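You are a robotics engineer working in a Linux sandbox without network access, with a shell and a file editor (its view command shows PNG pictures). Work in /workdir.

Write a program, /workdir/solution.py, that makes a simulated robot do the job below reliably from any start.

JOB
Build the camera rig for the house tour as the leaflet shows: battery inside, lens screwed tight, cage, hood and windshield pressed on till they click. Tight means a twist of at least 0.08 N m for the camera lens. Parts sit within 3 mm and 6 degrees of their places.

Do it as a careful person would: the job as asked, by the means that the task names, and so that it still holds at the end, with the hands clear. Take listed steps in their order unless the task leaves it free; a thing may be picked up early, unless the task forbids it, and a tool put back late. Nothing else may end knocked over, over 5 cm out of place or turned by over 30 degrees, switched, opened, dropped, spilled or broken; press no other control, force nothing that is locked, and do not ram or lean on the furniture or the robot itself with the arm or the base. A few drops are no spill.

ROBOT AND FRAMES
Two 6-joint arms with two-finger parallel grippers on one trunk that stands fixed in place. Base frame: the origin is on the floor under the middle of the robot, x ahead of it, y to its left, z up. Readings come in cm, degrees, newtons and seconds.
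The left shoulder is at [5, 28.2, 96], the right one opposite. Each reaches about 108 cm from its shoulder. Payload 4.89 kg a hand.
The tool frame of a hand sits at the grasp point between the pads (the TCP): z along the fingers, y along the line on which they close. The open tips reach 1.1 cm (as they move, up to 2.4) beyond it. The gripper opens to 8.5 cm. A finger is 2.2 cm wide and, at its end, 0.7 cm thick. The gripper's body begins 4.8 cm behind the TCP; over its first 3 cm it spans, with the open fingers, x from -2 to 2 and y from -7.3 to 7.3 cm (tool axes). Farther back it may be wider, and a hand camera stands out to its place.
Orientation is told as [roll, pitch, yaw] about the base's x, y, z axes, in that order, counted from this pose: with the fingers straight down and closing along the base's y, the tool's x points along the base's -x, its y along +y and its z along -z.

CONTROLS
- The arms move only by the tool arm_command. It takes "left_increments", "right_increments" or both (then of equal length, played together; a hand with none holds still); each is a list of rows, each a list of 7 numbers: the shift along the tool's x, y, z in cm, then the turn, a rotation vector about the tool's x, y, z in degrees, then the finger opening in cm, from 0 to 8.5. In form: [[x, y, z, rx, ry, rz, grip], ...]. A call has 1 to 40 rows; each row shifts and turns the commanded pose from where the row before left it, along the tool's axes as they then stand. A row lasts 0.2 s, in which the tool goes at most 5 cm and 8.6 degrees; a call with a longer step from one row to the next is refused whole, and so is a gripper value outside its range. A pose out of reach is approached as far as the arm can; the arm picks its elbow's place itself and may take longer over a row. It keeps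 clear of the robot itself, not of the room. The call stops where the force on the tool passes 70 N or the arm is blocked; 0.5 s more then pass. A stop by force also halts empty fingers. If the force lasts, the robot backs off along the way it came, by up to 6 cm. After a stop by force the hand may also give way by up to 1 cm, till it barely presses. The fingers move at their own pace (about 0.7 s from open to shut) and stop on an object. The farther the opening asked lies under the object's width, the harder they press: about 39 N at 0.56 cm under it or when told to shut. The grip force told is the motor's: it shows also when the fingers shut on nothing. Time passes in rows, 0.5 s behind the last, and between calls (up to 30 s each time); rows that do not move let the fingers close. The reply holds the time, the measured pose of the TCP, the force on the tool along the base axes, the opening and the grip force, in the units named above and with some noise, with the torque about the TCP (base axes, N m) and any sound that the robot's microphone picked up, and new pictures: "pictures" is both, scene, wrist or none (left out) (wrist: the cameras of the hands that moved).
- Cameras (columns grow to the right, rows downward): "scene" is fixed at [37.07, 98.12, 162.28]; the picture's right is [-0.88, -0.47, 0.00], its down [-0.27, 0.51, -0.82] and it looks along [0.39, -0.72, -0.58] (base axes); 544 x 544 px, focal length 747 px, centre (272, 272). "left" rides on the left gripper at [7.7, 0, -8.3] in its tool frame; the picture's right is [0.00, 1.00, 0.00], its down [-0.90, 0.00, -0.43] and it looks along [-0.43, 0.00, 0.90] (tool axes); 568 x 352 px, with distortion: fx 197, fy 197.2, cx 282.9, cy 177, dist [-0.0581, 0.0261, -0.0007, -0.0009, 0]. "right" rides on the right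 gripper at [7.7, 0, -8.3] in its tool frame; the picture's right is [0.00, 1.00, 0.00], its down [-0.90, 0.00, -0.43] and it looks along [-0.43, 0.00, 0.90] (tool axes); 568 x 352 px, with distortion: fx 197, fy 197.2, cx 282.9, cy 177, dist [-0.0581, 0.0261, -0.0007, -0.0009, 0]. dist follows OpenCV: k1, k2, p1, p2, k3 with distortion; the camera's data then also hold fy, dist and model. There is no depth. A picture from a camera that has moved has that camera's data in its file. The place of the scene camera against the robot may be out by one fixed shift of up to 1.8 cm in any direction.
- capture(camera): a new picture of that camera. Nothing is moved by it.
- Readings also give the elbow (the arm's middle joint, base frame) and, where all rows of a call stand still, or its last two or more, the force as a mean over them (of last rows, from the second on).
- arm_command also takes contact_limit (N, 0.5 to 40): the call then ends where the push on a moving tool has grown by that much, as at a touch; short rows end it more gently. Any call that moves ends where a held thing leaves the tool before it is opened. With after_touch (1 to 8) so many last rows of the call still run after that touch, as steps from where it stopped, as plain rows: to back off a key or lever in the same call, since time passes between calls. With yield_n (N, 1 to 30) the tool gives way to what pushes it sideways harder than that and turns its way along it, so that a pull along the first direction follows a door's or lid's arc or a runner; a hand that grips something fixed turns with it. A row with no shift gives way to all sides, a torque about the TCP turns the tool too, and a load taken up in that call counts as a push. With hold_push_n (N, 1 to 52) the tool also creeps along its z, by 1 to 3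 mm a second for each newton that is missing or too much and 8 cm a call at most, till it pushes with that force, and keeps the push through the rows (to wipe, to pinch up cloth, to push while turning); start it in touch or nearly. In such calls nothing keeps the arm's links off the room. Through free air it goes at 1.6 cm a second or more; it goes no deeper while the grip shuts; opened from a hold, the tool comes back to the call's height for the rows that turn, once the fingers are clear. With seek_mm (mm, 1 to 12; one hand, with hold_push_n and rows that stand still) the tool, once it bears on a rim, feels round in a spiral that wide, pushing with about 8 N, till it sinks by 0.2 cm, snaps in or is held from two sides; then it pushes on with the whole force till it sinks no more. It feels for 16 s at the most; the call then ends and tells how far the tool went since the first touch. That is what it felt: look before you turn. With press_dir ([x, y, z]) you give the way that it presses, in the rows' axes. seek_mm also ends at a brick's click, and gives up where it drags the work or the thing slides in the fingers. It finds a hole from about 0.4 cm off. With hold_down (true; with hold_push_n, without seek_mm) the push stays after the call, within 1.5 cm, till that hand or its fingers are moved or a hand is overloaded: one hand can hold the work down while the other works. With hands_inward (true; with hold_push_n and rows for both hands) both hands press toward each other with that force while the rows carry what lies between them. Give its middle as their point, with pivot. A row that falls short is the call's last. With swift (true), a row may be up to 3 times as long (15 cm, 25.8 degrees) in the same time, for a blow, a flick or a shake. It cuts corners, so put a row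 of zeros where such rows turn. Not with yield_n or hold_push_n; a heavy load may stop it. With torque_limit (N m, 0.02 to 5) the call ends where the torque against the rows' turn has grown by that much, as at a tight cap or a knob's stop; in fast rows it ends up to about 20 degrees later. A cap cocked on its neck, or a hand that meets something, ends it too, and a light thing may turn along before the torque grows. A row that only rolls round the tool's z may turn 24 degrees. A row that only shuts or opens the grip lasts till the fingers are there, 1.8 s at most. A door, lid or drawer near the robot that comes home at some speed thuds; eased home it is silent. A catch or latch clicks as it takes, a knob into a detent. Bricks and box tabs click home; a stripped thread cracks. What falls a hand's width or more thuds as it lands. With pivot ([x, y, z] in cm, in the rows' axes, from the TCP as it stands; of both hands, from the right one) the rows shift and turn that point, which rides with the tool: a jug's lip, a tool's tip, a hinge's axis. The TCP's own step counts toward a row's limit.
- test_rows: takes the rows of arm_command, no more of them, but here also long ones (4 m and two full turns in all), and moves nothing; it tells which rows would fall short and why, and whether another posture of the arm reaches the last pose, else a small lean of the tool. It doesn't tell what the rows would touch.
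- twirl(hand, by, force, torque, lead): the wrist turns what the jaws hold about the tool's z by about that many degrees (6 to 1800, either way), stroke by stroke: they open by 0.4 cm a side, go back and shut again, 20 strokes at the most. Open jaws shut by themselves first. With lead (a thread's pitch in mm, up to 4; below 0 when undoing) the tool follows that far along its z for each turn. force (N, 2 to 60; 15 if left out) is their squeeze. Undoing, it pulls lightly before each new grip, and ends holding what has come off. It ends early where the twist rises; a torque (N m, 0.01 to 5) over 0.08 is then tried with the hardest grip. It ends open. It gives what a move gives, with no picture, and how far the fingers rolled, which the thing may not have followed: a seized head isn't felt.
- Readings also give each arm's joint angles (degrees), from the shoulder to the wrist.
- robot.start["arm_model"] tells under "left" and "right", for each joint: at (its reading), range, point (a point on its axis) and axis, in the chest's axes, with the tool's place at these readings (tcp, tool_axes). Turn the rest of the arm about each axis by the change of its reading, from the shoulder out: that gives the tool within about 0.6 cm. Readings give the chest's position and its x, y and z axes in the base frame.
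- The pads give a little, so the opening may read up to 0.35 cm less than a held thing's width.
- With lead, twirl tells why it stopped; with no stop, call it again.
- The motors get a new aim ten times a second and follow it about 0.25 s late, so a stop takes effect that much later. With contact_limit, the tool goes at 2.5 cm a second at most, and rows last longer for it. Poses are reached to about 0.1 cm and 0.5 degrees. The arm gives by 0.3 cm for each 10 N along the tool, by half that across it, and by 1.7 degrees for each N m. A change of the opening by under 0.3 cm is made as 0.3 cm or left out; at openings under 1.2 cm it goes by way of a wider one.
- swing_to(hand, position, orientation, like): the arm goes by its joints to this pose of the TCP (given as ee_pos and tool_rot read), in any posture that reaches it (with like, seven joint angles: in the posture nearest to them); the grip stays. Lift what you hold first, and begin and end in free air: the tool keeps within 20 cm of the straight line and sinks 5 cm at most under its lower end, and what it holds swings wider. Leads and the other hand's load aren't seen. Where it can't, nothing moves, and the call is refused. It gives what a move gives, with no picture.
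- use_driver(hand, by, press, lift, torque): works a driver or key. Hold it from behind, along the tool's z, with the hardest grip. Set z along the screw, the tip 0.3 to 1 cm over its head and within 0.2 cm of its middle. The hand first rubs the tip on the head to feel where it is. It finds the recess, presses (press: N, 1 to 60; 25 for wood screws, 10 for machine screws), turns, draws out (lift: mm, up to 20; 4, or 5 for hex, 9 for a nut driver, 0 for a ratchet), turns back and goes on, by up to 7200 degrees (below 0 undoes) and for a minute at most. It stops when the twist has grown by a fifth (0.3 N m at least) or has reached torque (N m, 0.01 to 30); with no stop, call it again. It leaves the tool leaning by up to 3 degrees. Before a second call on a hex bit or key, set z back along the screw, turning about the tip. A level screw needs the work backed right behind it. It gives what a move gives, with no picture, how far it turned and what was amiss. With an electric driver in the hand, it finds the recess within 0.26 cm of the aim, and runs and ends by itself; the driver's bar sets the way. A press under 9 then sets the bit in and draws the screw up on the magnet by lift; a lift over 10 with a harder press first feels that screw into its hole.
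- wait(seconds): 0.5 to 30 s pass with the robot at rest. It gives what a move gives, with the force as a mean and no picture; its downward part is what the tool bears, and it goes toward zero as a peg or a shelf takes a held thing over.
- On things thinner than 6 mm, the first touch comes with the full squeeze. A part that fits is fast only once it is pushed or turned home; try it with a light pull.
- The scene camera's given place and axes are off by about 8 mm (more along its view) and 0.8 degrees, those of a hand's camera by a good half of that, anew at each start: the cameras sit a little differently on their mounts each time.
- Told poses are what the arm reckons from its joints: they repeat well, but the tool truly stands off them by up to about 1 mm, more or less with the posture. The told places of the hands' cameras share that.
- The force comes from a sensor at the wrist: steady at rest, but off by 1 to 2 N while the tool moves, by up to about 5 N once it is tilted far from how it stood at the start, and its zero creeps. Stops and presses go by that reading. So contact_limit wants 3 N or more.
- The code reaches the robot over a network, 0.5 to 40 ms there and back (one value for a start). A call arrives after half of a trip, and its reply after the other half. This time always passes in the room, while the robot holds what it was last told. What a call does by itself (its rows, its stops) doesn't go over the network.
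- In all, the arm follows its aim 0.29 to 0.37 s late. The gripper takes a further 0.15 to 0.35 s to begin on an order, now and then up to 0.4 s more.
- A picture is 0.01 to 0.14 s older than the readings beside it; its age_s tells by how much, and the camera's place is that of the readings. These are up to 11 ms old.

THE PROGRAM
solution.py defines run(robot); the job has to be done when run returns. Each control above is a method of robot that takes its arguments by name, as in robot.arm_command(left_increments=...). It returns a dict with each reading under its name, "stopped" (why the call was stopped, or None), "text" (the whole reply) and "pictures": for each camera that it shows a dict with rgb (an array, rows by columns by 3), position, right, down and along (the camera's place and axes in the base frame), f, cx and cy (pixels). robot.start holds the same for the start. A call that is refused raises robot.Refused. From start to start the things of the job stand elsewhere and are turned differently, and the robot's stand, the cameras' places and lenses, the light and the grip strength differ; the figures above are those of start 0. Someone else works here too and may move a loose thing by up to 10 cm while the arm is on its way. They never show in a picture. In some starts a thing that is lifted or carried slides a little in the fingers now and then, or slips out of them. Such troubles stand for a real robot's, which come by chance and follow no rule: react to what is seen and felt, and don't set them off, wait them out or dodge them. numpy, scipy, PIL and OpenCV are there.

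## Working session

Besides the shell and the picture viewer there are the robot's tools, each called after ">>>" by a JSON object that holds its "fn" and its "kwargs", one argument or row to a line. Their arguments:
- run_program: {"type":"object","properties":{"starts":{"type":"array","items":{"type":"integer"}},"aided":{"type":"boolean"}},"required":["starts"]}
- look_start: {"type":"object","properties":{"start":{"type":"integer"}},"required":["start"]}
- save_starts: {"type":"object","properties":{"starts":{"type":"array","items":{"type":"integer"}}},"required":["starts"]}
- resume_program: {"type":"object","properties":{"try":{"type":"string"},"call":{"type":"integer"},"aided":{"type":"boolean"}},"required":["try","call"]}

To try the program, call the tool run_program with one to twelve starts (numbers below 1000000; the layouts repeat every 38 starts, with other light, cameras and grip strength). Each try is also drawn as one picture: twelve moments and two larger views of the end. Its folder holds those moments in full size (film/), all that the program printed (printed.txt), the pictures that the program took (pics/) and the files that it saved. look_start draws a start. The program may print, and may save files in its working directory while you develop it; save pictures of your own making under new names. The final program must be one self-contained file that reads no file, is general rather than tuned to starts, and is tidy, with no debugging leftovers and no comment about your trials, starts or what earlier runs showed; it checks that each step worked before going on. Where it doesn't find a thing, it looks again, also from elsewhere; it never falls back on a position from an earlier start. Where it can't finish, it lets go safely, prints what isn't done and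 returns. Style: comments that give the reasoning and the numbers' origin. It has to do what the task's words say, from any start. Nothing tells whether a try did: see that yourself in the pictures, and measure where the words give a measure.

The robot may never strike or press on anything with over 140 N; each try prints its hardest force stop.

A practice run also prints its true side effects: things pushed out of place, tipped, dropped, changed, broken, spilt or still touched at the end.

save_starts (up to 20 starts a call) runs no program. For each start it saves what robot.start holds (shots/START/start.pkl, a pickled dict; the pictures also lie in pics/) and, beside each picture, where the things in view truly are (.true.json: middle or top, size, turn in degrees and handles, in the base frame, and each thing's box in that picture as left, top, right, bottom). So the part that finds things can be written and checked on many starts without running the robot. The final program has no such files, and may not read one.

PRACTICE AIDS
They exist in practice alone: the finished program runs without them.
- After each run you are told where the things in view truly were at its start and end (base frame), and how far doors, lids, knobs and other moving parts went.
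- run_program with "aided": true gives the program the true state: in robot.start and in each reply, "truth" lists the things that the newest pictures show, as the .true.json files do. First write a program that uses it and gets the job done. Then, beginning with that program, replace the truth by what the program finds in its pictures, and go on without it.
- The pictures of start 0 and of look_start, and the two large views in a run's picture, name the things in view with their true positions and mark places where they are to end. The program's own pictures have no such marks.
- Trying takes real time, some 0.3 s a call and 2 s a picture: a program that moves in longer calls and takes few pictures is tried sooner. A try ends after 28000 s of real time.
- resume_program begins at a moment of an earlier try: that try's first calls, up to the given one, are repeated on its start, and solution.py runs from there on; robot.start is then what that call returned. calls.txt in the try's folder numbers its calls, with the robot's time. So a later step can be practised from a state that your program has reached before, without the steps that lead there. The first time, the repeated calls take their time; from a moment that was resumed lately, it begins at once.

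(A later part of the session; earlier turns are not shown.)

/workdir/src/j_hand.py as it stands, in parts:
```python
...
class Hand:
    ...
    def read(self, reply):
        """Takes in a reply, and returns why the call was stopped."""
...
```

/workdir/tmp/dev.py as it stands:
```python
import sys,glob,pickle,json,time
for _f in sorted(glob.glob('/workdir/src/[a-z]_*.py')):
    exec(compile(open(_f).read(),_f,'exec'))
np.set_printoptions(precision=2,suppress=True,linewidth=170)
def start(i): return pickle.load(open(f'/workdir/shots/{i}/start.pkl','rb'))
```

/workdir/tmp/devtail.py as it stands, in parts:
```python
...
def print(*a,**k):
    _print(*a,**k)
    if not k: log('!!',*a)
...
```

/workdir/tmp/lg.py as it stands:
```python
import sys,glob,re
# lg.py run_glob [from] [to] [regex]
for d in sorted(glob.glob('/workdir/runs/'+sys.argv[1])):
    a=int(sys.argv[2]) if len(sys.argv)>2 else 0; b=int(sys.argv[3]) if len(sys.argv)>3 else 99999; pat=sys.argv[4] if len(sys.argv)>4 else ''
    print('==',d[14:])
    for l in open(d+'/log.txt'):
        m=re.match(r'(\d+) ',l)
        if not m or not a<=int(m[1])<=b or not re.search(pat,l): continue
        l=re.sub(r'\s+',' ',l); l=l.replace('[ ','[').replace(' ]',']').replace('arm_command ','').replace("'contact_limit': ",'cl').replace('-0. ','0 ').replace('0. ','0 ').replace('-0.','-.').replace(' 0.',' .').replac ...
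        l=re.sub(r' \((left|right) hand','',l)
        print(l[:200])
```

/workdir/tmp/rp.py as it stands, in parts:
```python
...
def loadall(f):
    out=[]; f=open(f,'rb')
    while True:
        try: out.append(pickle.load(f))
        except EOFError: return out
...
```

```bash
cd /workdir && cat src/l_plan.py src/m_job.py
```

```text
# ----------------------------------------------------------------------------------------------
# Planning: where the rig is built, and by which grasps and resting places a part gets onto it
# ----------------------------------------------------------------------------------------------

# While lens and hood go on, the other hand holds the camera from above, across its sides. Its own
# camera then stands out in front and sees the mount.
HOLD = frame((0, 1.6, 1.6), -Y, Z)
REGRASP = 2.0       # the cost of setting a part down on the way, on the scale of the grasps' costs
CATCH = 90          # degrees that the lens is turned in one grip, for its thread to catch


def twirlable(grasps):
    """The lens is turned about the hand's axis, and the fingertips must pass the tray's wall."""
    x, y, z = np.moveaxis(grasps[..., :3, 3], -1, 0)
    return ((angle_between(grasps[..., :3, 2], -Z) < 4) & (np.hypot(x, y) < 0.2)
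            & (z - fingertip(3.3) > 0.55))


class Planner(Bench):
    def rig_place(self):
        """Between the boards, facing the robot and near the table's edge, since the wrist of the
        level hand that screws the lens on hangs low; not over the parts that are picked up later."""
        xs, ys, yaws = np.meshgrid(self.edge + np.arange(9, 24), np.arange(-14, 17.0), np.arange(-105, -59, 15))
        poses = pose(np.stack([xs, ys, 0 * xs + TABLE_TOP], -1)) @ turn(Z, yaws)
        poses = np.concatenate([poses.reshape(-1, 4, 4), [self.tripod.pose]])
        x, y, _ = poses[:, :3, 3].T
        yaw = angle_about(Z, X, poses[:, :3, 0])
        later = sum((part.bulk.at(part.pose) for part in self.parts[5:] if part.pose is not None), NOTHING)
        feet = self.tripod.bulk.at(poses).clearance(self.clutter(self.table, self.tripod))
        shade = crate(19, (-6, 2), (0, 22)).at(poses).clearance(later, 8)
        screwing = poses @ self.cage.seat @ self.camera.seat @ self.lens.seat @ shift(z=3) @ turn(X, 180)
        rolling = drum(10.5, (-14.5, -8.5))     # the hand's camera, as the hand rolls
        level = np.array([hand.room(screwing, rolling, self.clutter(*self.parts[:5]))
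                          for hand in self.hands])
        cost = (((x - 77) / 8) ** 2 + (y / 12) ** 2 + (wrap(yaw + 85) / 20) ** 2
                + (8 - shade) ** 2 / 25 + 2 * (2 - feet) ** 2
                + (2 - np.maximum(level, -1) + 3 * (level < 0.6)).sum(0))
        cost[:-1] += 0.5 + 100 * (feet[:-1] < 0.3)      # a move has to be worth it
        return poses[cost.argmin()]

    def openness(self, part, places):
        """How far these places on the table are from all that stands up, to 13 cm."""
        return crate(0, 0, (2, 20)).at(pose(places)).clearance(
            self.clutter(part, self.table, *self.boards), 13)

    def rests(self, part):
        """Yields spot by spot, the near and roomy first, the poses that the part could be set in."""
        xs, ys, zs = np.meshgrid(np.arange(62, 90, 1.5), np.arange(-50, 51, 1.5), (TABLE_TOP, BOARD_TOP))
        places = np.stack([xs, ys, zs], -1).reshape(-1, 3)
        radius = part.shape.radius + 0.3
        borne = np.zeros(len(places), bool)
        for thing, margin in ((self.table, radius + 3), *((board, radius) for board in self.boards)):
            local = apply(inv(thing.pose), places)
            borne |= ((np.abs(local[:, :2]) < thing.shape.high[:2] - margin).all(1)
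                      & (np.abs(local[:, 2] - 0.8 * (thing in self.boards)) < 0.4))
        places = places[borne]
        places = places[drum(radius, (0.3, 12)).at(pose(places)).clearance(self.clutter(part)) > 0.1]
        merit = self.openness(part, places) - 0.12 * np.linalg.norm(places - part.middle, axis=1)
        stances = part.stances
        if part.name == "filter":       # too thin to stand
            stances = stances[np.abs(stances[:, 2, 1]) > 0.9]
        if part is self.camera:         # not on its button, nor on its mount
            stances = stances[(stances[:, 2, 1] > -0.5) & (stances[:, 2, 2] > -0.5)]
        stances = stances[::2]
        stances = pose(-apply(stances, part.shape.middle[None])[:, 0] * [1, 1, 0]) @ stances
        stances[:, 2, 3] += 0.3 * (part.name == "filter") - lowest(part.shape, stances)
        while merit.max(initial=-np.inf) > -np.inf:
            best = places[merit.argmax()]
            yield pose(best) @ stances
            merit[np.linalg.norm(places - best, axis=1) < 10] = -np.inf

    def access(self, hand, part, grip, T, wanted, seated):
        """For each wanted grasp: the cost of gripping or letting go while the part is at T (infinite
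        where it cannot be done), and which of the part's equal poses there is best for it."""
        places = T @ part.symmetries
        poses = places[:, None] @ grip.poses
        obstacles = self.clutter(part)
        lift = (part.rim + HOVER) * (T[:3, :3] @ part.way) if seated else HOVER * Z
        lean = angle_between(poses[..., :3, 2], -Z) / 90
        cost = np.where(wanted & (lean < 1.07), 0.8 * lean ** 2, np.inf)
        if seated and part in (self.lens, self.hood):
            obstacles += hand_bulk(7).at(self.camera.pose @ HOLD @ shift(z=-2))
            askew = angle_between(grip.poses[:, :3, 2], -Z)
            cost += np.abs(poses[..., 2, 0]) + askew / 20       # the two cameras see crosswise
            if part is self.lens:
                cost[:, ~twirlable(grip.poses)] = np.inf
                cost += hand.strain(hand.kin.inverse(poses @ turn(Z, CATCH))).reshape(cost.shape)
        cost += hand.strain(hand.kin.inverse(poses)).reshape(cost.shape)
        for moved, more in ((poses, NOTHING), (poses @ shift(z=-BACK / 2), NOTHING),
                            (poses @ shift(z=-BACK), part.bulk.at(T)),
                            (pose(lift / 2) @ poses, NOTHING), (pose(lift) @ poses, NOTHING)):
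            open_ = np.isfinite(cost)
            gaps = hand.room(moved[open_], grip.bulk, obstacles + more)
            cost[open_] += np.where(gaps > 0.1, 0.12 / np.maximum(gaps, 0.1) - 0.06, np.inf)
        return cost.min(0), places[cost.argmin(0)]

    def rest_for(self, hand):
        """Where the held part is best set down just as it is held."""
        grip = Grip(hand.width, hand.grasp[None], np.zeros(1))
        for rests in self.rests(hand.load):
            found = [self.access(hand, hand.load, grip, T, True, False) for T in rests]
            cost, places = min(found, key=lambda result: result[0][0])
            if np.isfinite(cost[0]):
                return places[0]
        raise Trouble(f"there is no place to set the {hand.load.name} down")

    def plan(self, part, goal):
        """The first leg of the cheapest way to bring the part to the goal: the hand, its Grip, the
        TCP's pose for picking up, the pose to take the part to, and whether that is the goal.
        None if there is no way from where the part is."""
        options = [(hand, grip) for hand in self.hands for grip in part.grips]
        options += [(hand, Grip(hand.width, hand.grasp[None], np.zeros(1)))
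                    for hand in self.hands if hand.load is part]
        grasps = [(hand, grip, G) for hand, grip in options for G in grip.poses]
        holds = np.concatenate([grip.costs for _, grip in options])
        every, held = np.isfinite(holds), part in self.loads

        def access(T, wanted, seated=False):
            masks = np.split(wanted, np.cumsum([len(grip.poses) for _, grip in options]))
            results = [self.access(hand, part, grip, T, mask, seated)
                       for (hand, grip), mask in zip(options, masks)]
            return [np.concatenate(column) for column in zip(*results)]

        if held:
            here, starts = np.r_[holds[:-1] + np.inf, 0], [part.pose] * len(holds)
        else:
            here, starts = access(part.pose, every, part.lodged)
        there, ends = access(goal, every, part is not self.tripod)
        if part.slack:
            short = pose(part.slack * part.way)
            cost, places = access(goal @ short, np.isinf(there), True)
            ends = np.where(np.isinf(there)[:, None, None], places @ inv(short), ends)
            there = np.minimum(there, cost + 1)
        if np.isinf(there).all():
            raise Trouble(f"no hand gets to the place of the {part.name}")
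        to_go, costs, places, wobble = there, [], [], []
        for spot, rests in enumerate(self.rests(part) if np.isfinite(here).any() else ()):
            # A part that is in hand goes on as it is if it can; a dear way does if it has to.
            if (here + holds + to_go).min() < (20 if held and spot == 0 else 6 if spot < 4 else 99):
                break
            for T in rests:
                cost, place = access(T, every)
                costs.append(cost)
                places.append(place)
                wobble.append(0.3 * (apply(T, part.shape.middle)[2] - TABLE_TOP))
            to_go = there
            for _ in range(3):      # Bellman-Ford, for ways with up to three new grasps
                via = costs + ((costs + holds + to_go).min(1) + REGRASP + wobble)[:, None]
                to_go = np.minimum(there, via.min(0))
        total = here + holds + to_go
        best = total.argmin()
        if np.isinf(total[best]):
            return None
        (hand, grip, G), final = grasps[best], there[best] <= to_go[best]
        end = ends[best] if final else places[via[:, best].argmin()][best]
        return hand, grip, starts[best] @ G, end, final

    def touch(self, spot, leans, move):
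        """The hand, and its pose, that best put the shut fingertips on a spot from above and then
        move them on; None if there is no room for that."""
        poses = (turn(Z, range(0, 360, 45))[:, None, None] @ turn(X, leans)[:, None]
                 @ turn(Z, range(0, 360, 90)) @ pose(axes=FINGERS_DOWN)).reshape(-1, 4, 4)
        tips = apply(turn(Z, [0, 180]) @ shift(z=fingertip(0)), PAD_SHAPE.hull).reshape(-1, 3)
        tips = apply(poses, tips)
        low = tips[..., 2:] < tips[..., 2:].min(1, keepdims=True) + 0.05
        poses = pose(spot - (tips * low).sum(1) / low.sum(1)) @ poses
        best = None, np.inf
        for hand in self.hands:
            distance, angle = gap(hand.T, poses)
            cost = poses[:, 2, 2] + hand.strain(hand.kin.inverse(poses)) + angle / 2000 + distance / 100
            for offset in (HOVER * Z, *np.outer([0, 0.5, 1], move) + 0.9 * Z):
                cost[hand.room(pose(offset) @ poses, hand_bulk(0), self.clutter()) < 0.3] = np.inf
            if cost.min() < best[1]:
                best = (hand, poses[cost.argmin()]), cost.min()
        return best[0]


# ----------------------------------------------------------------------------------------------
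# The job
# ----------------------------------------------------------------------------------------------

# The sockets have 0.6 mm of play to each side, about as much as sight and arm err. If a part
# lands on the rim, these offsets are tried in turn.
NUDGES = [(0, 0)] * 2 + [(radius * np.cos(a), radius * np.sin(a))
                         for radius, start in ((0.09, 0), (0.16, 30), (0.22, 0))
                         for a in np.radians(start + np.array([0, 180, 60, 240, 120, 300]))]


class Job(Planner):
    @property
    def snaps(self):
        return sum(hand.snaps for hand in self.hands)

    # Picking up and putting down

    def pick(self, hand, part, grip, T):
        """Returns empty-handed if a close look calls for another plan."""
        self.park(self.other(hand))
        hand.jaws(grip.opening)
        self.travel(hand, T @ shift(z=-BACK))
        before = part.pose
        self.confirm(part, self.look(hand))
        goal = part.like(part.pose, before) @ inv(before) @ T
        distance, angle = gap(goal, T)
        if distance > 0.5 or angle > 4:
            return
        lift = (part.rim + 1) * (part.pose[:3, :3] @ part.way) if part.lodged else HOVER * Z
        self.close_on(hand, part, goal, grip)
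        hand.take(part)
        if hand.line(pose(lift) @ hand.aim, 0.7, contact_limit=15):
            self.let_go(hand)
            raise Trouble(f"the {part.name} is caught on something")

    def close_on(self, hand, part, T, grip):
        hand.settle(T @ shift(z=1.5 - BACK))
        hand.line(T @ shift(z=-0.6), 0.5, contact_limit=6)
        hand.line(T, 0.2, contact_limit=6)
        if gap(hand.T, T)[0] < 0.3:
            if grip.flush:      # the tips are to end on the table, and reach out as they close
                hand.line(T @ shift(z=1.2), 0.1, contact_limit=3.5)
                hand.line(hand.aim @ shift(z=fingertip(hand.width) - fingertip(grip.width)))
            hand.jaws(grip.shut)
            # The pads give by up to 0.35 cm, and foam by more.
            if not hand.empty and -0.45 - part.squeeze < hand.width - grip.width < 0.25:
                return
        self.withdraw(hand, grip.opening)
        raise Trouble(f"the fingers did not close on the {part.name} as they should")

    def withdraw(self, hand, opening):
        hand.jaws(min(opening, 8.5))
        hand.line(hand.aim @ shift(z=-BACK), 1.0, contact_limit=8)

    def let_go(self, hand):
        part, hand.load = hand.load, None
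        self.withdraw(hand, hand.width + (2.2 if part.squeeze else 1.4))       # foam springs back

    def put_down(self, hand, part, T):
        """Returns with the part still in hand if it has slid too far for this place."""
        self.park(self.other(hand))
        self.travel(hand, shift(z=HOVER) @ T @ hand.grasp)
        view = self.look(hand)
        self.check_for_moves(view)
        self.measure_load(hand, [view])
        if not self.has_room(hand, shift(z=0.1) @ T @ hand.grasp):
            return
        hand.settle(shift(z=0.7) @ T @ hand.grasp)
        hand.line(shift(z=-0.4) @ T @ hand.grasp, 0.12, contact_limit=3.5)
        if part.pose[2, 3] > T[2, 3] + 0.4:
            hand.line(shift(z=HOVER) @ hand.aim)
            raise Trouble(f"something is in the way of setting the {part.name} down")
        self.let_go(hand)
        part.pose = T
        part.views = [self.look(hand)]

    def has_room(self, hand, T):
        return hand.room(T[None], hand_bulk(hand.width), self.clutter(hand.load))[0] > 0

    # Mounting

    def measure(self, hand):
        """Both cameras' view of the held part and of the rig that it is to go on."""
        part = hand.load
        views = [self.look(h) for h in self.hands]
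        self.follow_rig(views)
        support = self.measure_load(hand, views, self.rig_freedoms(part.host))
        if support[part] < 0.4 or support[part.host] < 0.4:
            raise Trouble(f"the {part.name} and the {part.host.name} are not seen as they should be")

    def mount(self, hand, part, T):
        """Returns with the part still in hand if it has slid too far to go on."""
        helper, seat = self.other(hand), inv(part.host.pose) @ T

        def over_seat(height, nudge=(0, 0)):
            aside = frame((0, 0, 0), part.way, X)[:3, :2] @ nudge
            return part.host.pose @ seat @ pose(height * part.way + aside) @ hand.grasp

        self.park(helper)
        self.travel(hand, over_seat(part.rim + HOVER))
        try:
            if part in (self.lens, self.hood):
                steady = Grip(5.6, HOLD[None], np.zeros(1))
                helper.jaws(steady.opening)
                self.travel(helper, self.camera.pose @ HOLD @ shift(z=-BACK))
                self.measure(hand)
                self.close_on(helper, self.camera, self.camera.pose @ HOLD, steady)
            else:
                helper.jaws(8.5)
                self.travel(helper, self.viewpoints(helper, part, T))
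                self.measure(hand)
            self.insert(hand, part, over_seat)
        finally:
            try:
                if hand.load and (part.on or self.back_out(hand, part.rim + HOVER)):
                    self.let_go(hand)
            finally:
                if helper.opening == 0:
                    self.withdraw(helper, 7.0)
        if not hand.load:
            views = [self.look(h) for h in self.hands]
            self.follow_rig(views)
            self.check_seat(part, views)
            if not part.on:
                raise Trouble(f"the {part.name} does not sit as it should")

    def back_out(self, hand, height):
        """Draws the held part back to this height over its seat; tells if it sticks."""
        part = hand.load
        way = part.home[:3, :3] @ part.way
        return hand.line(pose(max(height - part.height, 0) * way) @ hand.aim, 0.3, contact_limit=12)

    def insert(self, hand, part, over_seat):
        """Feels the held part into its socket and fastens it."""
        # The rig rocks under about 10 N on an end of the cage; foam slides in the fingers at 6 N.
        feel = 4 if part.squeeze else 10 if part in (self.battery, self.cage, self.camera) else 7
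        height = part.rim + 0.4
        for nudge in NUDGES:
            if part is self.lens and not twirlable(hand.grasp):
                return
            # Squeezed foam only goes over the microphone's tip, and slides on when it is let go.
            deepest, deep_enough = (part.rim - 0.52, part.rim - 0.12) if part.squeeze else (-0.5, 0.5)
            if not self.has_room(hand, over_seat(max(deep_enough - 0.25, 0.25))):
                if not (part.slack and self.has_room(hand, over_seat(part.slack))):
                    return
                deepest, deep_enough = part.slack, part.slack + 0.4
            hand.settle(over_seat(height))
            self.measure(hand)
            hand.settle(over_seat(height, nudge))
            snaps = self.snaps
            hand.line(over_seat(deepest, nudge), 0.13, contact_limit=feel)
            if part.height < deep_enough:
                if part is self.lens:
                    self.screw(hand)
                elif part.squeeze:
                    part.on = True
                else:
                    part.fast = not part.push or self.snaps > snaps or self.push(hand, part)
                    part.on = part.fast or part is self.cage        # the hood would fall off
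                if part.on:
                    return
            # A part that is well in only eases off, to be centred anew.
            height = part.height + 0.3 if part.height < part.rim - 0.6 else part.rim + 0.4
            self.back_out(hand, height)
        raise Trouble(f"the {part.name} does not go on")

    def push(self, hand, part, slack=0.8):
        """Pushes ever harder till the part clicks; slowly, so as to overshoot by 3 N at most."""
        snaps, way = self.snaps, part.home[:3, :3] @ part.way
        goal = pose(-(slack + part.push / 10) * way) @ hand.aim
        for force in part.push * np.array([1, 1.3, 1.65]):
            if not hand.line(goal, 0.06, contact_limit=float(force)):
                hand.line(hand.T)       # eases off, as the arm does by itself after a stop
            if self.snaps > snaps:
                return True
        return False

    def screw(self, hand):
        """Turns the lens till it is tight, once a light pull has shown that its thread has caught."""
        start = hand.aim
        hand.rows(start @ turn(Z, np.linspace(0, CATCH, 10)[1:]), hold_push_n=5)
        if not hand.line(hand.aim @ shift(z=-0.7), 0.08, contact_limit=4):
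            return hand.settle(start @ shift(z=-0.7))
        self.lens.on = True
        hand.rows(np.array([hand.aim] * 4), hold_push_n=4)
        for _ in range(6):      # the thread is three turns of 1 mm; 0.08 N m are asked for
            hand.twirl(by=360, force=20, torque=0.15, lead=1)
            self.lens.fast = "torque asked for" in hand.text
            if self.lens.fast:
                return
        raise Trouble("the lens does not get tight")

    def press(self, part):
        """Presses the cage (in its tray) or the windshield home with the shut fingertips."""
        before = part.pose
        found = self.touch(apply(before, (3.4 if part is self.cage else 5.7) * Z), (0, 15), 0 * Z)
        if not found:
            raise Trouble(f"there is no room to press the {part.name}")
        hand, T = found
        self.park(self.other(hand))
        hand.jaws(min(hand.opening, 4.5))       # open enough to look past the fingers
        self.travel(hand, shift(z=HOVER + 1) @ T)
        self.follow_rig([self.look(hand)])
        hand.jaws(0)
        T = part.pose @ inv(before) @ T
        hand.settle(shift(z=0.6) @ T)
        part.fast = self.push(hand, part, 1.0 + part.height)
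        hand.line(shift(z=HOVER) @ T, 0.5)
        if not part.fast:
            raise Trouble(f"the {part.name} does not click")

    def drag(self, part):
        """Draws a part that no grasp reaches into the open, with the fingertips on its top."""
        moves = np.vstack([length * turn(Z, range(0, 360, 20))[:, :3, 0] for length in (3, 5, 7)])
        others = self.clutter(part)
        # Things that are as near as the pictures err count as touched, not as in the way.
        gaps = np.array([part.bulk.at(pose(share * moves + 0.4 * Z) @ part.pose).clearance(others)
                         for share in np.linspace(0, 1, 6)])
        places = np.c_[(part.middle + moves)[:, :2], np.full(len(moves), TABLE_TOP)]
        free = (gaps.min(0) > min(gaps[0, 0], 0) - 0.15) & (places[:, 0] > self.edge + 6)
        merit = self.openness(part, places) - 0.3 * np.maximum(places[:, 0] - 85, 0)
        for place in part.dragged_from:
            merit += np.minimum(np.linalg.norm((places - place)[:, :2], axis=1), 8)
        top = np.r_[part.middle[:2], apply(part.pose, part.shape.hull)[:, 2].max()]
        for move in moves[free][np.argsort(-merit[free])[:12]]:
            found = self.touch(top, (0, 25, 45, 60), move)
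            if found:
                hand, T = found
                self.park(self.other(hand))
                hand.jaws(0)
                self.travel(hand, shift(z=HOVER) @ T)
                hand.line(shift(z=-0.8) @ T, 0.13, contact_limit=4)
                hand.line(shift(z=-0.1) @ hand.aim)     # about 5 N
                hand.line(pose(move) @ hand.aim, 0.4, contact_limit=12)
                hand.line(shift(z=HOVER) @ hand.aim, 0.7, contact_limit=8)
                part.dragged_from.append(part.middle)
                part.pose = pose(move) @ part.pose
                raise Trouble(f"the {part.name} had to be drawn into the open")
        raise Trouble(f"no grasp brings the {part.name} to its place")

    # The whole

    def advance(self, part):
        """One move toward having the part in its place."""
        if part.pose is None:
            raise Trouble(f"the {part.name} is not found")
        goal = self.rig_place() if part is self.tripod else part.host.pose @ part.seat
        if part is self.tripod and part not in self.loads and np.allclose(goal, part.pose):
            part.on = part.fast = True
            return
        for hand in self.hands:
            if hand.load not in (None, part):
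                return self.put_down(hand, hand.load, self.rest_for(hand))
        if part.on:
            if part is self.lens:
                raise Trouble("the lens is on but not tight")
            return self.press(part)
        leg = self.plan(part, goal)
        if not leg:
            if part in self.loads or part.lodged:
                raise Trouble(f"no grasp brings the {part.name} to its place")
            return self.drag(part)
        hand, grip, T, end, final = leg
        if hand.load is not part:
            self.pick(hand, part, grip, T)
        elif final and part.host:
            self.mount(hand, part, end)
        else:
            self.put_down(hand, part, end)
            part.on = part.fast = final and not hand.load

    def undone(self):
        return [part for part in self.parts if not (part.on and part.fast)]

    def clear(self, hand):
        """Lays down whatever the hand still holds, and takes the hand away."""
        if hand.load:
            self.put_down(hand, hand.load, self.rest_for(hand))
        self.park(hand)


def run(robot):
    job, troubles, informed = Job(robot), 0, False
    for _ in range(100):        # a part takes two moves, and two more for each change of grasp
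        try:
            if not informed:
                job.take_stock()
                informed = True
            if job.undone():
                job.advance(job.undone()[0])
            if not job.undone():
                job.inspect()
                if not job.undone():
                    break
                raise Trouble(f"the {job.undone()[0].name} does not sit as it should")
        except (Trouble, robot.Refused) as why:
            troubles, informed = troubles + 1, False
            if troubles > 4:
                print(f"Giving up, since {why}.")
                break
            print(f"Looking again, since {why}.")
    for hand in job.hands:
        try:
            job.clear(hand)
        except (Trouble, robot.Refused) as why:
            print(f"The {hand.side} hand stays where it is, since {why}.")
    print("Not done: " + ", ".join(part.name for part in job.undone()) if job.undone() else "Done.")
```

```bash
cd /workdir && cat src/d_robot.py src/c_bulk.py; cat tmp/rp.py; cat tmp/devtail.py
```

```text
# ----------------------------------------------------------------------------------------------
# The robot's build
# ----------------------------------------------------------------------------------------------

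JOINTS = [0, 1, 3, 4, 5, 6]     # of the seven readings the third belongs to no joint


def rotated(v, axis, degrees):
    a = np.radians(degrees)[..., None]
    along = axis * (axis * v).sum(-1, keepdims=True)
    return along + (v - along) * np.cos(a) + np.cross(axis, v) * np.sin(a)


class Kinematics:
    """One arm as robot.start describes it: a vertical axis, three parallel ones and a wrist."""

    def __init__(self, start, side):
        model, chest = start["arm_model"][side], np.array(start["chest position"])
        self.at = np.array(model["at"])[JOINTS]
        self.low, self.high = np.array(model["range"])[JOINTS].T
        self.axes = unit(np.array(model["axis"])[JOINTS])
        self.points = np.array(model["point"])[JOINTS] + chest
        x, _, z = np.array(model["tool_axes"])
        self.tool = frame(np.array(model["tcp"]) + chest, z, x)
        self.hand_length = (self.tool[:3, 3] - self.points[4]) @ z
        self.wrist = self.tool[:3, 3] - self.hand_length * z

    def links(self, q):
        """How each of the six links has moved from its described place: (n, 6, 4, 4)."""
        q = np.atleast_2d(q)
        T, moved = np.eye(4), []
        for i in range(6):
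            step = np.tile(np.eye(4), (len(q), 1, 1))
            step[:, :3, :3] = Rotation.from_rotvec(
                (q[:, i:i + 1] - self.at[i]) * self.axes[i], degrees=True).as_matrix()
            step[:, :3, 3] = self.points[i] - step[:, :3, :3] @ self.points[i]
            T = T @ step
            moved.append(T)
        return np.stack(moved, 1)

    def forward(self, q):
        return self.links(q)[:, 5] @ self.tool

    def inverse(self, T):
        """Joint angles (n, 6) for a stack of poses, NaN where out of reach.

        Elbow and wrist stay bent the way they are at the start, so that any two solutions
        are joined by a path that meets no singular posture."""
        T = np.reshape(T, (-1, 4, 4))
        (up, n0, _, _, a5, _), (base, shoulder, elbow, pitch, _, _) = self.axes, self.points
        x, z = T[:, :3, 0], T[:, :3, 2]
        wrist = T[:, :3, 3] - self.hand_length * z
        ahead = unit(np.cross(n0, up)) * np.sign(np.cross(n0, up) @ (self.wrist - base))
        aside = (self.wrist - base) @ n0
        with np.errstate(invalid="ignore"):
            out = np.sqrt((np.cross(wrist - base, up) ** 2).sum(1) - aside ** 2)
            q1 = angle_about(up, out[:, None] * ahead + aside * n0, wrist - base)
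            # With the first joint turned back, the next three make a chain in one plane.
            x, z, wrist = (rotated(v, up, -q1) for v in (x, z, wrist - base))
            axis5 = unit(np.cross(n0, z)) * np.sign(np.cross(n0, self.tool[:3, 2]) @ a5)
            target = base + wrist - axis5 * ((self.wrist - pitch) @ a5) - shoulder
            upper, fore, target = (v - n0 * (v @ n0)[..., None]
                                   for v in (elbow - shoulder, pitch - elbow, target))
            bent = angle_about(n0, upper, fore)
            cosine = ((target ** 2).sum(1) - upper @ upper - fore @ fore) / (
                2 * np.linalg.norm(upper) * np.linalg.norm(fore))
            q3 = np.sign(bent) * np.degrees(np.arccos(cosine)) - bent
        q2 = angle_about(n0, upper + rotated(fore, n0, q3), target)
        total = angle_about(n0, a5, axis5)
        x, z = (rotated(v, n0, -total) for v in (x, z))
        q5 = angle_about(a5, self.tool[:3, 2], z)
        q6 = angle_about(self.axes[5], self.tool[:3, 0], rotated(x, a5, -q5))
        signs = [1, 1, np.sign(self.axes[2] @ n0), np.sign(self.axes[3] @ n0), 1, 1]
        q = self.at + np.stack([q1, q2, q3, total - q2 - q3, q5, q6], 1) * signs
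        middle = (self.low + self.high) / 2
        q = middle + wrap(q - middle)
        q[~((q >= self.low) & (q <= self.high)).all(1)] = np.nan
        return q


def fingertip(width):
    """How far the fingers reach past the TCP: each swings on a link of 5.7 cm."""
    return -3.285 + np.sqrt(32.66 - (width / 2 - 0.58) ** 2)


def finger_links(width):
    """The pivots (0, y, z) of one finger's linkage: inner root, inner end, outer end, knuckle."""
    tip, swing = fingertip(width), np.radians(46) * (1 - width / 8.5) - 0.12
    return np.array([(0, 1.32, -7.75), (0, width / 2 + 0.75, tip - 4.45),
                     (0, width / 2 + 2.55, tip - 5.1),
                     (0, 3.06 + 3.17 * np.cos(swing), -8.35 + 3.17 * np.sin(swing))])


def finger_bulk(width):
    face, tip = width / 2, fingertip(width)
    one = (crate(2.2, (face, face + 0.7), (tip - 3.8, tip - 0.25))
           + crate(1.7, (face, face + 0.7), (tip - 0.3, tip))
           + crate(1.5, (face + 0.7, face + 1.35), (tip - 3.8, tip - 0.6)))
    return one + one.at(turn(Z, 180))


def palm_bulk(width):
    """The hand but for its two finger ends: linkage, body, camera and plug."""
    root, inner, outer, knuckle = finger_links(width)
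    one = bar(root, inner, 0.7, 2.6) + bar(inner, outer, 0.7, 1.4) + bar(outer, knuckle, 0.8, 1.2)
    return (one + one.at(turn(Z, 180)) + crate(4.0, 7.6, (-9.0, -5.3))
            + crate(2.0, 3.0, (-13.0, -11.0), 2.8) + crate((6.5, 10.3), 4.0, (-12.4, -8.5))
            + crate((3.0, 8.0), 3.0, (-14.5, -11.0)) + crate((-5.7, -3.0), 3.4, (-13.0, -8.9)))


def hand_bulk(width):
    """Only the fingers' shape is known closely enough to do without a margin."""
    return finger_bulk(width) + palm_bulk(width).grown(0.3)


def arm_bulk(kin, q):
    """The arm from the shoulder to the flange, at each of the joint angles q."""
    _, shoulder, elbow, pitch, roll, _ = kin.points
    tool, out = kin.tool[:3, 2], unit(kin.wrist - roll)
    upper_end = elbow + kin.axes[1] * (kin.axes[1] @ (shoulder - elbow))
    # The forearm's housing at the wrist reaches 6.8 cm from the joint.
    rods = [(1, shoulder, upper_end, 6.0), (2, elbow, upper_end, 6.5), (2, elbow, pitch, 6.8),
            (3, pitch + 2 * unit(pitch - roll), roll, 4.2), (4, roll - 2 * out, kin.wrist, 4.2),
            (4, kin.wrist - 2 * tool, kin.wrist + 8 * tool, 4.2)]
    links = kin.links(q)
    return sum((bar(a, b, radius).at(links[:, i]) for i, a, b, radius in rods), NOTHING)


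# One finger's end, seen from its tip's middle on the gripping face: rubber, plate and backing.
PAD = [Block([(side * x, y, z) for side in (1, -1) for y in layer
              for x, z in ((1.095, -3.76), (1.095, -0.48), (0.95, -0.14), (0.61, 0))], paint)
       for layer, paint in (((0, 0.15), BLACK), ((0.15, 0.67), GREY))]
PAD += [Block([(x, y, z) for x in span(1.38) for y, z in (
    (0.67, -3.76), (1.35, -3.76), (1.35, -1.16), (1.15, -0.66), (0.67, -0.66))], BLACK)]
PAD_SHAPE, PAD_ROOT = Shape(PAD), crate(2.8, (-0.1, 1.8), (-6, -3.6))


# ----------------------------------------------------------------------------------------------
# Clearances
# ----------------------------------------------------------------------------------------------

class Bulk:
    """Boxes with rounded corners that enclose something; poses may be stacked, (..., n, 4, 4)."""

    def __init__(self, poses, halves, radii):
        self.poses, self.halves, self.radii = poses, halves, radii

    def __add__(self, other):
        lead = np.broadcast_shapes(self.poses.shape[:-3], other.poses.shape[:-3])
        poses = [np.broadcast_to(b.poses, lead + b.poses.shape[-3:]) for b in (self, other)]
        return Bulk(np.concatenate(poses, -3), np.vstack([self.halves, other.halves]),
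                    np.r_[self.radii, other.radii])

    def at(self, T):
        return Bulk(T[..., None, :, :] @ self.poses, self.halves, self.radii)

    def grown(self, margin):
        return Bulk(self.poses, self.halves, self.radii + margin)

    def reach(self, direction):
        """How far it extends in a unit direction."""
        extents = (np.abs(direction @ self.poses[..., :3, :3]) * self.halves).sum(-1)
        return (self.poses[..., :3, 3] @ direction + extents + self.radii).max(-1)

    def clearance(self, others, enough=2.0):
        """For each stacked pose the gap to the others: never too large, below 0 on overlap."""
        mine, theirs = self.poses.reshape(-1, len(self.radii), 4, 4), others.poses.reshape(-1, 4, 4)
        least = np.full(len(mine), float(enough))
        axes, places = theirs[:, :3, :3], theirs[:, :3, 3]
        centres = mine[..., :3, 3] @ np.swapaxes(axes, 0, 1).reshape(3, -1)
        centres = centres.reshape(*mine.shape[:2], len(axes), 3)
        centres -= np.einsum("kij,ki->kj", axes, places)
        outside = np.linalg.norm(np.maximum(np.abs(centres) - others.halves, 0), axis=-1)
        reach = np.linalg.norm(self.halves, axis=1) + self.radii
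        m, i, k = np.nonzero(outside - reach[:, None] - others.radii < enough)
        # Each near pair in the other box's frame. The gap along any line is a lower bound; it is
        # exact along a face's normal, across two edges, or between the nearest points.
        R, t = np.swapaxes(axes[k], 1, 2) @ mine[m, i, :3, :3], centres[m, i, k]
        a, b, point = self.halves[i], others.halves[k], t
        for _ in range(3):
            on_other = np.clip(point, -b, b)
            local = np.clip(np.einsum("pij,pi->pj", R, on_other - t), -a, a)
            point = t + np.einsum("pij,pj->pi", R, local)
        own = np.swapaxes(R, 1, 2)
        lines = unit(np.concatenate([np.broadcast_to(np.eye(3), R.shape), own,
                                     (point - np.clip(point, -b, b))[:, None]]
                                    + [np.cross(own, e) for e in np.eye(3)], 1))
        gaps = (np.abs(lines @ t[..., None]) - np.abs(lines) @ b[..., None]
                - np.abs(lines @ R) @ a[..., None])[..., 0]
        gaps[np.linalg.norm(lines, axis=-1) < 0.5] = -np.inf
        np.minimum.at(least, m, gaps.max(1, initial=-np.inf) - self.radii[i] - others.radii[k])
        return least

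    def cast(self, eye, rays):
        """For unit rays from the eye: the distance to the first box that does not hold the eye."""
        depth = np.full(len(rays), np.inf)
        for T, half, radius in zip(self.poses.reshape(-1, 4, 4), self.halves, self.radii):
            toward, half = T[:3, 3] - eye, half + radius
            near = np.flatnonzero(toward @ toward - (rays @ toward) ** 2 < half @ half)
            slope = rays[near] @ T[:3, :3] + 1e-12
            middle, reach = toward @ T[:3, :3] / slope, half / np.abs(slope)
            first = (middle - reach).max(1)
            hit = (first < (middle + reach).min(1)) & (first > 0)
            depth[near[hit]] = np.minimum(depth[near[hit]], first[hit])
        return depth


NOTHING = Bulk(np.zeros((0, 4, 4)), np.zeros((0, 3)), np.zeros(0))


def crate(x, y, z, radius=0.0):
    """A box along the axes; each extent is a (from, to) pair, or a size about zero."""
    ends = np.array([span(x), span(y), span(z)], float)
    return Bulk(pose(ends.mean(1))[None], np.abs(ends @ [-0.5, 0.5])[None], np.array([radius]))


def bar(a, b, radius, width=0.0):
    """A rod from a to b, widened across itself toward x."""
    a, b = np.array(a, float), np.array(b, float)
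    across = X if abs(unit(b - a)[0]) < 0.99 else Y
    return crate(width, 0, (0, np.linalg.norm(b - a)), radius).at(frame(a, b - a, across))


def drum(radius, z):
    """An eight-sided prism round a cylinder along z."""
    side = crate(2 * radius, 0.83 * radius, z)
    return sum((side.at(turn(Z, a)) for a in (45, 90, 135)), side)
exec(open('/workdir/tmp/dev.py').read())
from PIL import Image
def loadall(f):
    out=[]; f=open(f,'rb')
    while True:
        try: out.append(pickle.load(f))
        except EOFError: return out
def v6(D): return np.r_[D[:3,3],turn_vector(D)]
class Run:
    def __init__(s,pat):
        s.dir=sorted(glob.glob('/workdir/runs/'+pat))[-1]
        s.rec=loadall(s.dir+'/rec.pkl'); s.start=s.rec[0]; s.Refused=KeyError
        try: s.states=loadall(s.dir+'/states.pkl')
        except FileNotFoundError: s.states=[]
        s.job=Job(s); s.pic=dict(zip([i for i,r in enumerate(s.rec) if i and r[0]=='capture'],sorted(glob.glob(s.dir+'/pics/*.png'))[3:]))
    def restore(s,n,tag=None):
        st=[x for x in s.states if x[0]<=n and (tag is None or x[1]==tag)][-1][2]; s.set(st); return s.job
    def set(s,st):
        J=s.job; named={t.name:t for t in [J.table,J.leaflet,*J.boards,*J.parts]}
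        for k,t in named.items():
            t.pose,t.on,t.fast=st.get(k,(None,0,0))
        for h in J.hands:
            v=st[h.side]; h.eye.error,h.eye.gain,l,h.grasp,h.opening=v[:5]; h.load=named[l] if l else None
            if len(v)>5: h.T,h.q,h.width=v[5:]
    def readings(s,n):
        k=n
        while k>0 and 'left_ee_pos' not in s.rec[k][2]: k-=1
        for h in s.job.hands:
            l=h.load; h.load=None; h.read(s.rec[k][2]); h.load=l
    def capture(s,camera):
        p=dict(s.rec[s.n][2]['pictures'][camera]); p['rgb']=np.array(Image.open(s.pic[s.n]).convert('RGB'))
        return {'pictures':{camera:p}}
    def view(s,n):
        s.n=n; side=s.rec[n][1]['camera']; s.readings(n)
        return s.job.look(s.job.hands[side=='right'])
def overlay(view,things,scene,zoom=2,centre=None,size=None,col=((0,255,0),(255,0,255),(0,255,255),(255,255,0))):
    im=cv2.resize(view.rgb,None,fx=zoom,fy=zoom,interpolation=cv2.INTER_CUBIC)
    for i,t in enumerate(things):
        e=Edges(view,t.shape,t.pose,view.robot_bulk,[x for x in scene if x is not t])
        for p in (view.project(apply(t.pose,e.points))+.5)*zoom-.5: cv2.circle(im,(int(round(p[0])),int(round(p[1]))),0 if zoom<3 else 1,col[i%4],-1)
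    if centre is not None:
        c=(view.project(centre)*zoom).astype(int); im=np.pad(im,((size,size),(size,size),(0,0))); c=np.clip(c,0,np.array(im.shape[1::-1])-2*size)+size
        im=im[c[1]-size//2:c[1]+size//2,c[0]-size//2:c[0]+size//2]
    return im
def save(ims,n=None,f='/workdir/tmp/a.png'):
    n=n or len(ims); ims=list(ims)+[0*ims[0]]*(-len(ims)%n)
    Image.fromarray(np.vstack([np.hstack(ims[i:i+n]) for i in range(0,len(ims),n)])).save(f)
def caps(R,a,b): return [n for n in R.pic if a<=n<=b]
def shot(R,n,names,zoom=3,size=380,fitit=None):
    J=R.restore(n); v=R.view(n); P={p.name:p for p in J.parts}
    for h in J.hands:
        if h.load: h.load.pose=h.T@inv(h.grasp)
    ts=[P[k] for k in names]
    return overlay(v,ts,J.scene,zoom,ts[0].middle,size)
def path(R,n):
    name,k,c=R.rec[n]
    if name!='arm_command': return None,None,None
    side='left' if 'left_increments' in k else 'right'; R.readings(n-1); h=R.job.hands[side=='right']; T=h.T; out=[T]
    for r in k[side+'_increments']:
        for _ in range(4): T=T@small_move(np.array(r[:6])/4); out.append(T)
    return h,np.array(out),h.width
PROFILE=0
RESUME=None
import pickle, time, copy, traceback
np.set_printoptions(precision=2,suppress=True,linewidth=200)
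_LOG=open('log.txt','w') if not globals().get('REPLAY') else sys.stdout
_N=[0]; _T0=time.time()
def log(*a): print(_N[0],*a,file=_LOG,flush=True)
class Rec:
    def __init__(s,robot):
        s.r=robot; s.start=robot.start; s.Refused=robot.Refused; s.f=open('rec.pkl','wb'); pickle.dump(pickle.load(open('/workdir/runs/'+RESUME[0]+'/rec.pkl','rb')) if RESUME else robot.start,s.f)
    def __getattr__(s,name):
        def call(**k):
            r=getattr(s.r,name)(**k); _N[0]+=1
            c=dict(r); c['pictures']={a:{x:y for x,y in b.items() if x!='rgb'} for a,b in (r.get('pictures') or {}).items()}
            pickle.dump((name,k,c),s.f); s.f.flush()
            ex=[l.split('): the force on the tool changed by as')[0][:150] for l in r['text'].split('\n') if l and not l.startswith(('left_','right_','chest','t:')) and 'joints allow' not in l and 'so far:' not in l] if name!='capture' else []
            if ex:
                h=k.get('hand') or ('left' if 'left_increments' in k else 'right')
                log('   >',name,h[0],{a:b for a,b in k.items() if 'incr' not in a},r[h+'_contact_force'],ex)
            return r
        return call
def v6(D): return np.r_[D[:3,3],turn_vector(D)]
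def hook(cls,name,before=None,after=None):
    f=getattr(cls,name)
    def g(s,*a,**k):
        m=before(s,*a) if before else None
        r=f(s,*a,**k)
        if after: after(s,r,m,*a)
        return r
    setattr(cls,name,g)
_fit=fit; LAST={}
def fit(*a,**k):
    r=_fit(*a,**k); LAST.update({t.name:round(float(x),2) for t,x in r.items()}); return r
hook(Bench,'find',after=lambda s,r,m,t,v:log('find',t.name,'%.2f'%r,t.middle,t.pose[2,:3]))
hook(Bench,'first_survey',after=lambda s,r,m:log('eyes',*[v6(h.eye.error) for h in s.hands],'%.0fs'%(time.time()-_T0)))
hook(Planner,'plan',after=lambda s,r,m,p,g:r and log('plan',p.name,r[0].side,'held' if r[0].load else 'w%.1f lean %.0f'%(r[1].width,angle_between(r[2][:3,2],-Z)),'final' if r[4] else ('rest',r[3][:3,3],r[3][2,:3]),'%.0fs'%(time.time()-_T0)))
hook(Bench,'confirm',lambda s,p,v:p.pose,lambda s,r,m,p,v:log(' confirm',v6(inv(m)@p.pose),LAST[p.name]))
hook(Job,'close_on',after=lambda s,r,m,h,p,*a:log(' closed',p.name,h.width))
hook(Bench,'measure_load',lambda s,h,*a:(h.load.pose,h.load.host and h.load.host.pose),lambda s,r,m,h,*a:log(' load',v6(inv(m[0])@h.load.pose),'%.2f'%r[h.load],*(['host',v6(inv(m[1])@h.load.host.pose),'%.2f'%r[h.load.host],'rel',v6(inv(h.load.home)@h.load.pose)] if h.load.host in r else [])))
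def _line(s,goal,step=2.0,f=Hand.line,**k):
    r=f(s,goal,step,**k); p=s.load
    if p and p.host and p.host.on and step<0.15 and gap(p.pose,p.home)[0]<6: log('  at',v6(inv(p.home)@p.pose))
    return r
Hand.line=_line
def _seated(s,part,views,f=Bench.check_seat):
    global fit
    g=fit; got=[]
    def spy(*a,**k):
        r=g(*a,**k); got.append(v6(inv(part.home)@part.pose)); got.append('%.2f g%.1f'%(r[part],s.evidence(part,views)[0])); return r
    fit=spy
    try: r=f(s,part,views)
    finally: fit=g
    log(' SEATED' if part.on else ' UNSEATED',part.name,*got); return r
Bench.check_seat=_seated
_ST=open('states.pkl','wb')
def state(s): return {t.name:(t.pose,getattr(t,'on',0),getattr(t,'fast',0)) for t in s.scene}|{h.side:(h.eye.error,h.eye.gain,h.load and h.load.name,h.grasp,h.opening,h.T,h.q,h.width) for h in s.hands}
def dump(s,tag): pickle.dump((_N[0],tag,state(s)),_ST); _ST.flush()
hook(Job,'advance',lambda s,p:dump(s,'advance'))
hook(Bench,'look',after=lambda s,r,m,h:dump(s,h.side))
if RESUME:
    def _loadall(f):
        out=[]; f=open(f,'rb')
        while True:
            try: out.append(pickle.load(f))
            except EOFError: return out
    _D='/workdir/runs/'+RESUME[0]
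    def _init(s,robot,f=Bench.__init__):
        rec=_loadall(_D+'/rec.pkl'); now=robot.start; robot.start=rec[0]; f(s,robot)
        st=[x for x in _loadall(_D+'/states.pkl') if x[0]<=RESUME[1]][-1][2]
        named={t.name:t for t in [s.table,s.leaflet,*s.boards,*s.parts]}
        for k,t in named.items(): t.pose,t.on,t.fast=st.get(k,(None,0,0))
        for h in s.hands:
            h.eye.error,h.eye.gain,l,h.grasp,h.opening=st[h.side][:5]; h.load=None; h.read(now); h.aim=h.T
            if l and not h.empty: h.load=named[l]; h.read(now)
            elif l: named[l].pose=None
        s.surveys=1
    Bench.__init__=_init
_print=print
def print(*a,**k):
    _print(*a,**k)
    if not k: log('!!',*a)
_run=run
def run(robot):
    import cProfile; pr=cProfile.Profile(time.process_time) if PROFILE else None
    try:
        if pr: pr.runcall(_run,Rec(robot)); pr.dump_stats('prof.out')
        else: _run(Rec(robot))
    except Exception: print(traceback.format_exc()[-1500:])
    print('calls',_N[0],'%.0fs cpu %.0fs'%(time.time()-_T0,time.process_time()))
```

```bash
cd /workdir && python tmp/lg.py '033*' 0 200 | cut -c1-220 | head -60; cat > tmp/t50.py <<'E'
exec(open('/workdir/tmp/rp.py').read())
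import pickle
rec=loadall('/workdir/runs/033_start5/rec.pkl')
for n in list(range(40,56))+list(range(146,162)):
    name,k,c=rec[n]
    if name!='arm_command': print(n,name); continue
    s='left' if 'left_increments' in k else 'right'
    r=np.array(k[s+'_increments'])
    print(n,s,len(r),r[:,:3].sum(0).round(2),r[-1,6],k.get('contact_limit'),c[s+'_ee_pos'],c[s+'_width'],c[s+'_gripper_force'],c[s+'_contact_force'],(c['stopped'] or '')[:60])
E
python tmp/t50.py
```

```text
== 033_start5
41 SEATED battery 
41 SEATED cage 
41 SEATED camera [-.04 .05 -.05 .1 .1 .1] .82 g0.9 [-.06 .07 -.07 .5 .46 .17] .81 g0.9 
41 SEATED lens 
41 SEATED hood 
41 SEATED light [.05 .05 -.07 .03 .08 .14] .81 g1.3 [.05 .06 -.09 .06 .07 .15] .81 g1.3 
41 UNSEATED filter [-.05 -.03 .01 .01 -.04 -.12] .33 g-2.8 [.14 .08 3.76 1.81 -3.38 .15] .39 g-2.8 
41 find filter .64 [70.78 -35.55 74.85] [-.04 1. -.] 
41 find microphone .81 [80.1 -34.45 75.93] [-.07 1. -.] 
41 plan filter right w4.6 lean 2 final 646s 
44 confirm [0 .03 .04 .19 .22 .96] .81 
48 > r {cl3.5} [.2, .0, 1.1] [row 10] 
52 !! Looking again, since the fingers did not close on the filter as they should. 
93 SEATED battery 
93 SEATED cage 
93 SEATED camera [-.04 .05 -.05 .1 .07 .11] .81 g0.9 [-.06 .07 -.07 .49 .38 .18] .80 g0.9 
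93 SEATED lens 
93 SEATED hood 
93 SEATED light [.05 .05 -.07 .04 .05 .13] .82 g1.4 [.06 .06 -.09 .1 0 .12] .82 g1.4 
93 plan filter right w4.6 lean 3 final 721s 
96 confirm [-.01 .02 .1 -.22 .33 1.04] .82 
100 > r {cl3.5} [.2, -.2, 1.4] [row 11] 
104 !! Looking again, since the fingers did not close on the filter as they should. 
147 SEATED battery 
147 SEATED cage 
147 SEATED camera [-.04 .05 -.05 .1 .02 .1] .83 g0.9 [-.05 .07 -.07 .49 .24 .15] .81 g0.9 
147 SEATED lens 
147 SEATED hood 
147 SEATED light [.05 .05 -.07 .01 .07 .13] .82 g1.4 [.06 .05 -.09 .03 .04 .13] .82 g1.4 
147 plan filter right w4.6 lean 1 final 796s 
150 confirm [-.03 .01 .11 -.16 .26 -.02] .82 
154 > r {cl3.5} [.2, .0, 1.4] [row 13] 
156 closed filter 4.4 
158 !! Looking again, since the filter has slipped out of the right hand. 
40 right 12 [-9.61 -8.27  1.56] 8.5 None [83.92, -11.51, 94.33] 8.48 0.1 [0.1, 0.9, 1.5] 
41 capture
42 right 1 [0. 0. 0.] 6.0 None [83.92, -11.5, 94.34] 6.0 0.0 [0.0, 1.0, 1.3] 
43 right 16 [ -0.07 -27.35  -0.12] 6.0 None [71.63, -36.15, 84.42] 6.0 0.0 [0.2, 0.6, 0.6] 
44 capture
45 right 1 [-0.07 -0.12  1.48] 6.0 None [71.54, -36.29, 82.89] 6.0 0.1 [0.5, 0.2, 0.8] 
46 right 10 [ 0.  -0.   4.9] 6.0 6 [71.46, -36.28, 78.05] 6.0 0.2 [0.6, -0.1, 0.5] 
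47 right 4 [ 0.  -0.   0.6] 6.0 6 [71.43, -36.33, 77.45] 6.0 0.1 [0.5, 0.2, 0.4] 
48 right 12 [0.  0.  1.2] 6.0 3.5 [71.47, -36.34, 76.73] 6.0 0.1 [0.2, 0.0, 1.1] stopped in row 10 (right hand): the force on the tool change
49 right 1 [ 0.    0.   -0.27] 6.0 None [71.43, -36.31, 76.97] 6.0 0.1 [0.5, 0.2, 0.5] 
50 right 1 [0. 0. 0.] 4.35 None [71.44, -36.3, 77.15] 4.44 1.0 [0.5, 0.3, 3.9] 
51 right 1 [0. 0. 0.] 6.0 None [71.38, -36.29, 76.98] 6.04 0.1 [0.4, 0.4, 0.2] 
52 right 8 [ 0.  0. -7.] 6.0 8 [71.55, -36.24, 84.02] 6.04 0.1 [0.5, 0.3, 0.1] 
53 right 11 [  8.33 -22.8  -19.71] 6.0 None [52.1, -51.99, 103.91] 6.04 0.0 [0.6, 0.6, 0.2] 
54 left 8 [-15.51 -10.24   9.63] 8.5 None [68.96, 41.15, 97.78] 8.53 0.0 [-0.5, 1.1, -0.3] 
55 capture
146 right 12 [-9.61 -8.27  1.56] 8.5 None [83.93, -11.49, 94.31] 8.53 0.1 [0.2, 0.7, 1.4] 
147 capture
148 right 1 [0. 0. 0.] 6.0 None [83.92, -11.5, 94.31] 6.04 0.1 [0.4, 0.7, 1.2] 
149 right 16 [  0.35 -27.53  -0.29] 6.0 None [71.36, -36.19, 84.46] 6.04 0.0 [0.6, 0.2, 0.4] 
150 capture
151 right 1 [-0.08 -0.01  1.48] 6.0 None [71.37, -36.29, 83.02] 6.04 0.1 [0.6, 0.3, 0.7] 
152 right 10 [0.  0.  4.9] 6.0 6 [71.37, -36.38, 78.08] 6.04 0.0 [0.9, -0.1, 0.8] 
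153 right 3 [ 0.  -0.   0.6] 6.0 6 [71.39, -36.36, 77.49] 6.04 0.1 [0.9, -0.2, 0.7] 
154 right 13 [-0.   0.   1.2] 6.0 3.5 [71.4, -36.38, 76.7] 6.04 0.1 [0.2, 0.0, 1.4] stopped in row 13 (right hand): the force on the tool change
155 right 1 [ 0.    0.   -0.28] 6.0 None [71.39, -36.37, 76.92] 6.04 0.1 [0.7, -0.1, 0.3] 
156 right 1 [0. 0. 0.] 4.35 None [71.45, -36.36, 77.18] 4.4 2.3 [1.0, 0.4, 5.2] 
157 right 5 [-0.02 -0.05 -3.  ] 4.35 15 [71.31, -36.37, 79.94] 4.32 0.0 [0.8, 0.0, 0.1] 
158 right 5 [-0.03 -0.09 -5.  ] 4.35 8 [71.3, -36.37, 84.93] 4.32 0.1 [0.8, 0.1, -0.3] 
159 right 10 [  8.01 -22.69 -18.76] 4.35 None [52.02, -52.04, 104.0] 4.32 0.1 [0.8, 0.2, 0.0] 
160 left 7 [-13.18  -9.38   8.88] 8.5 None [66.65, 41.93, 98.36] 8.53 0.2 [-0.5, 0.4, 0.2] 
161 capture
```

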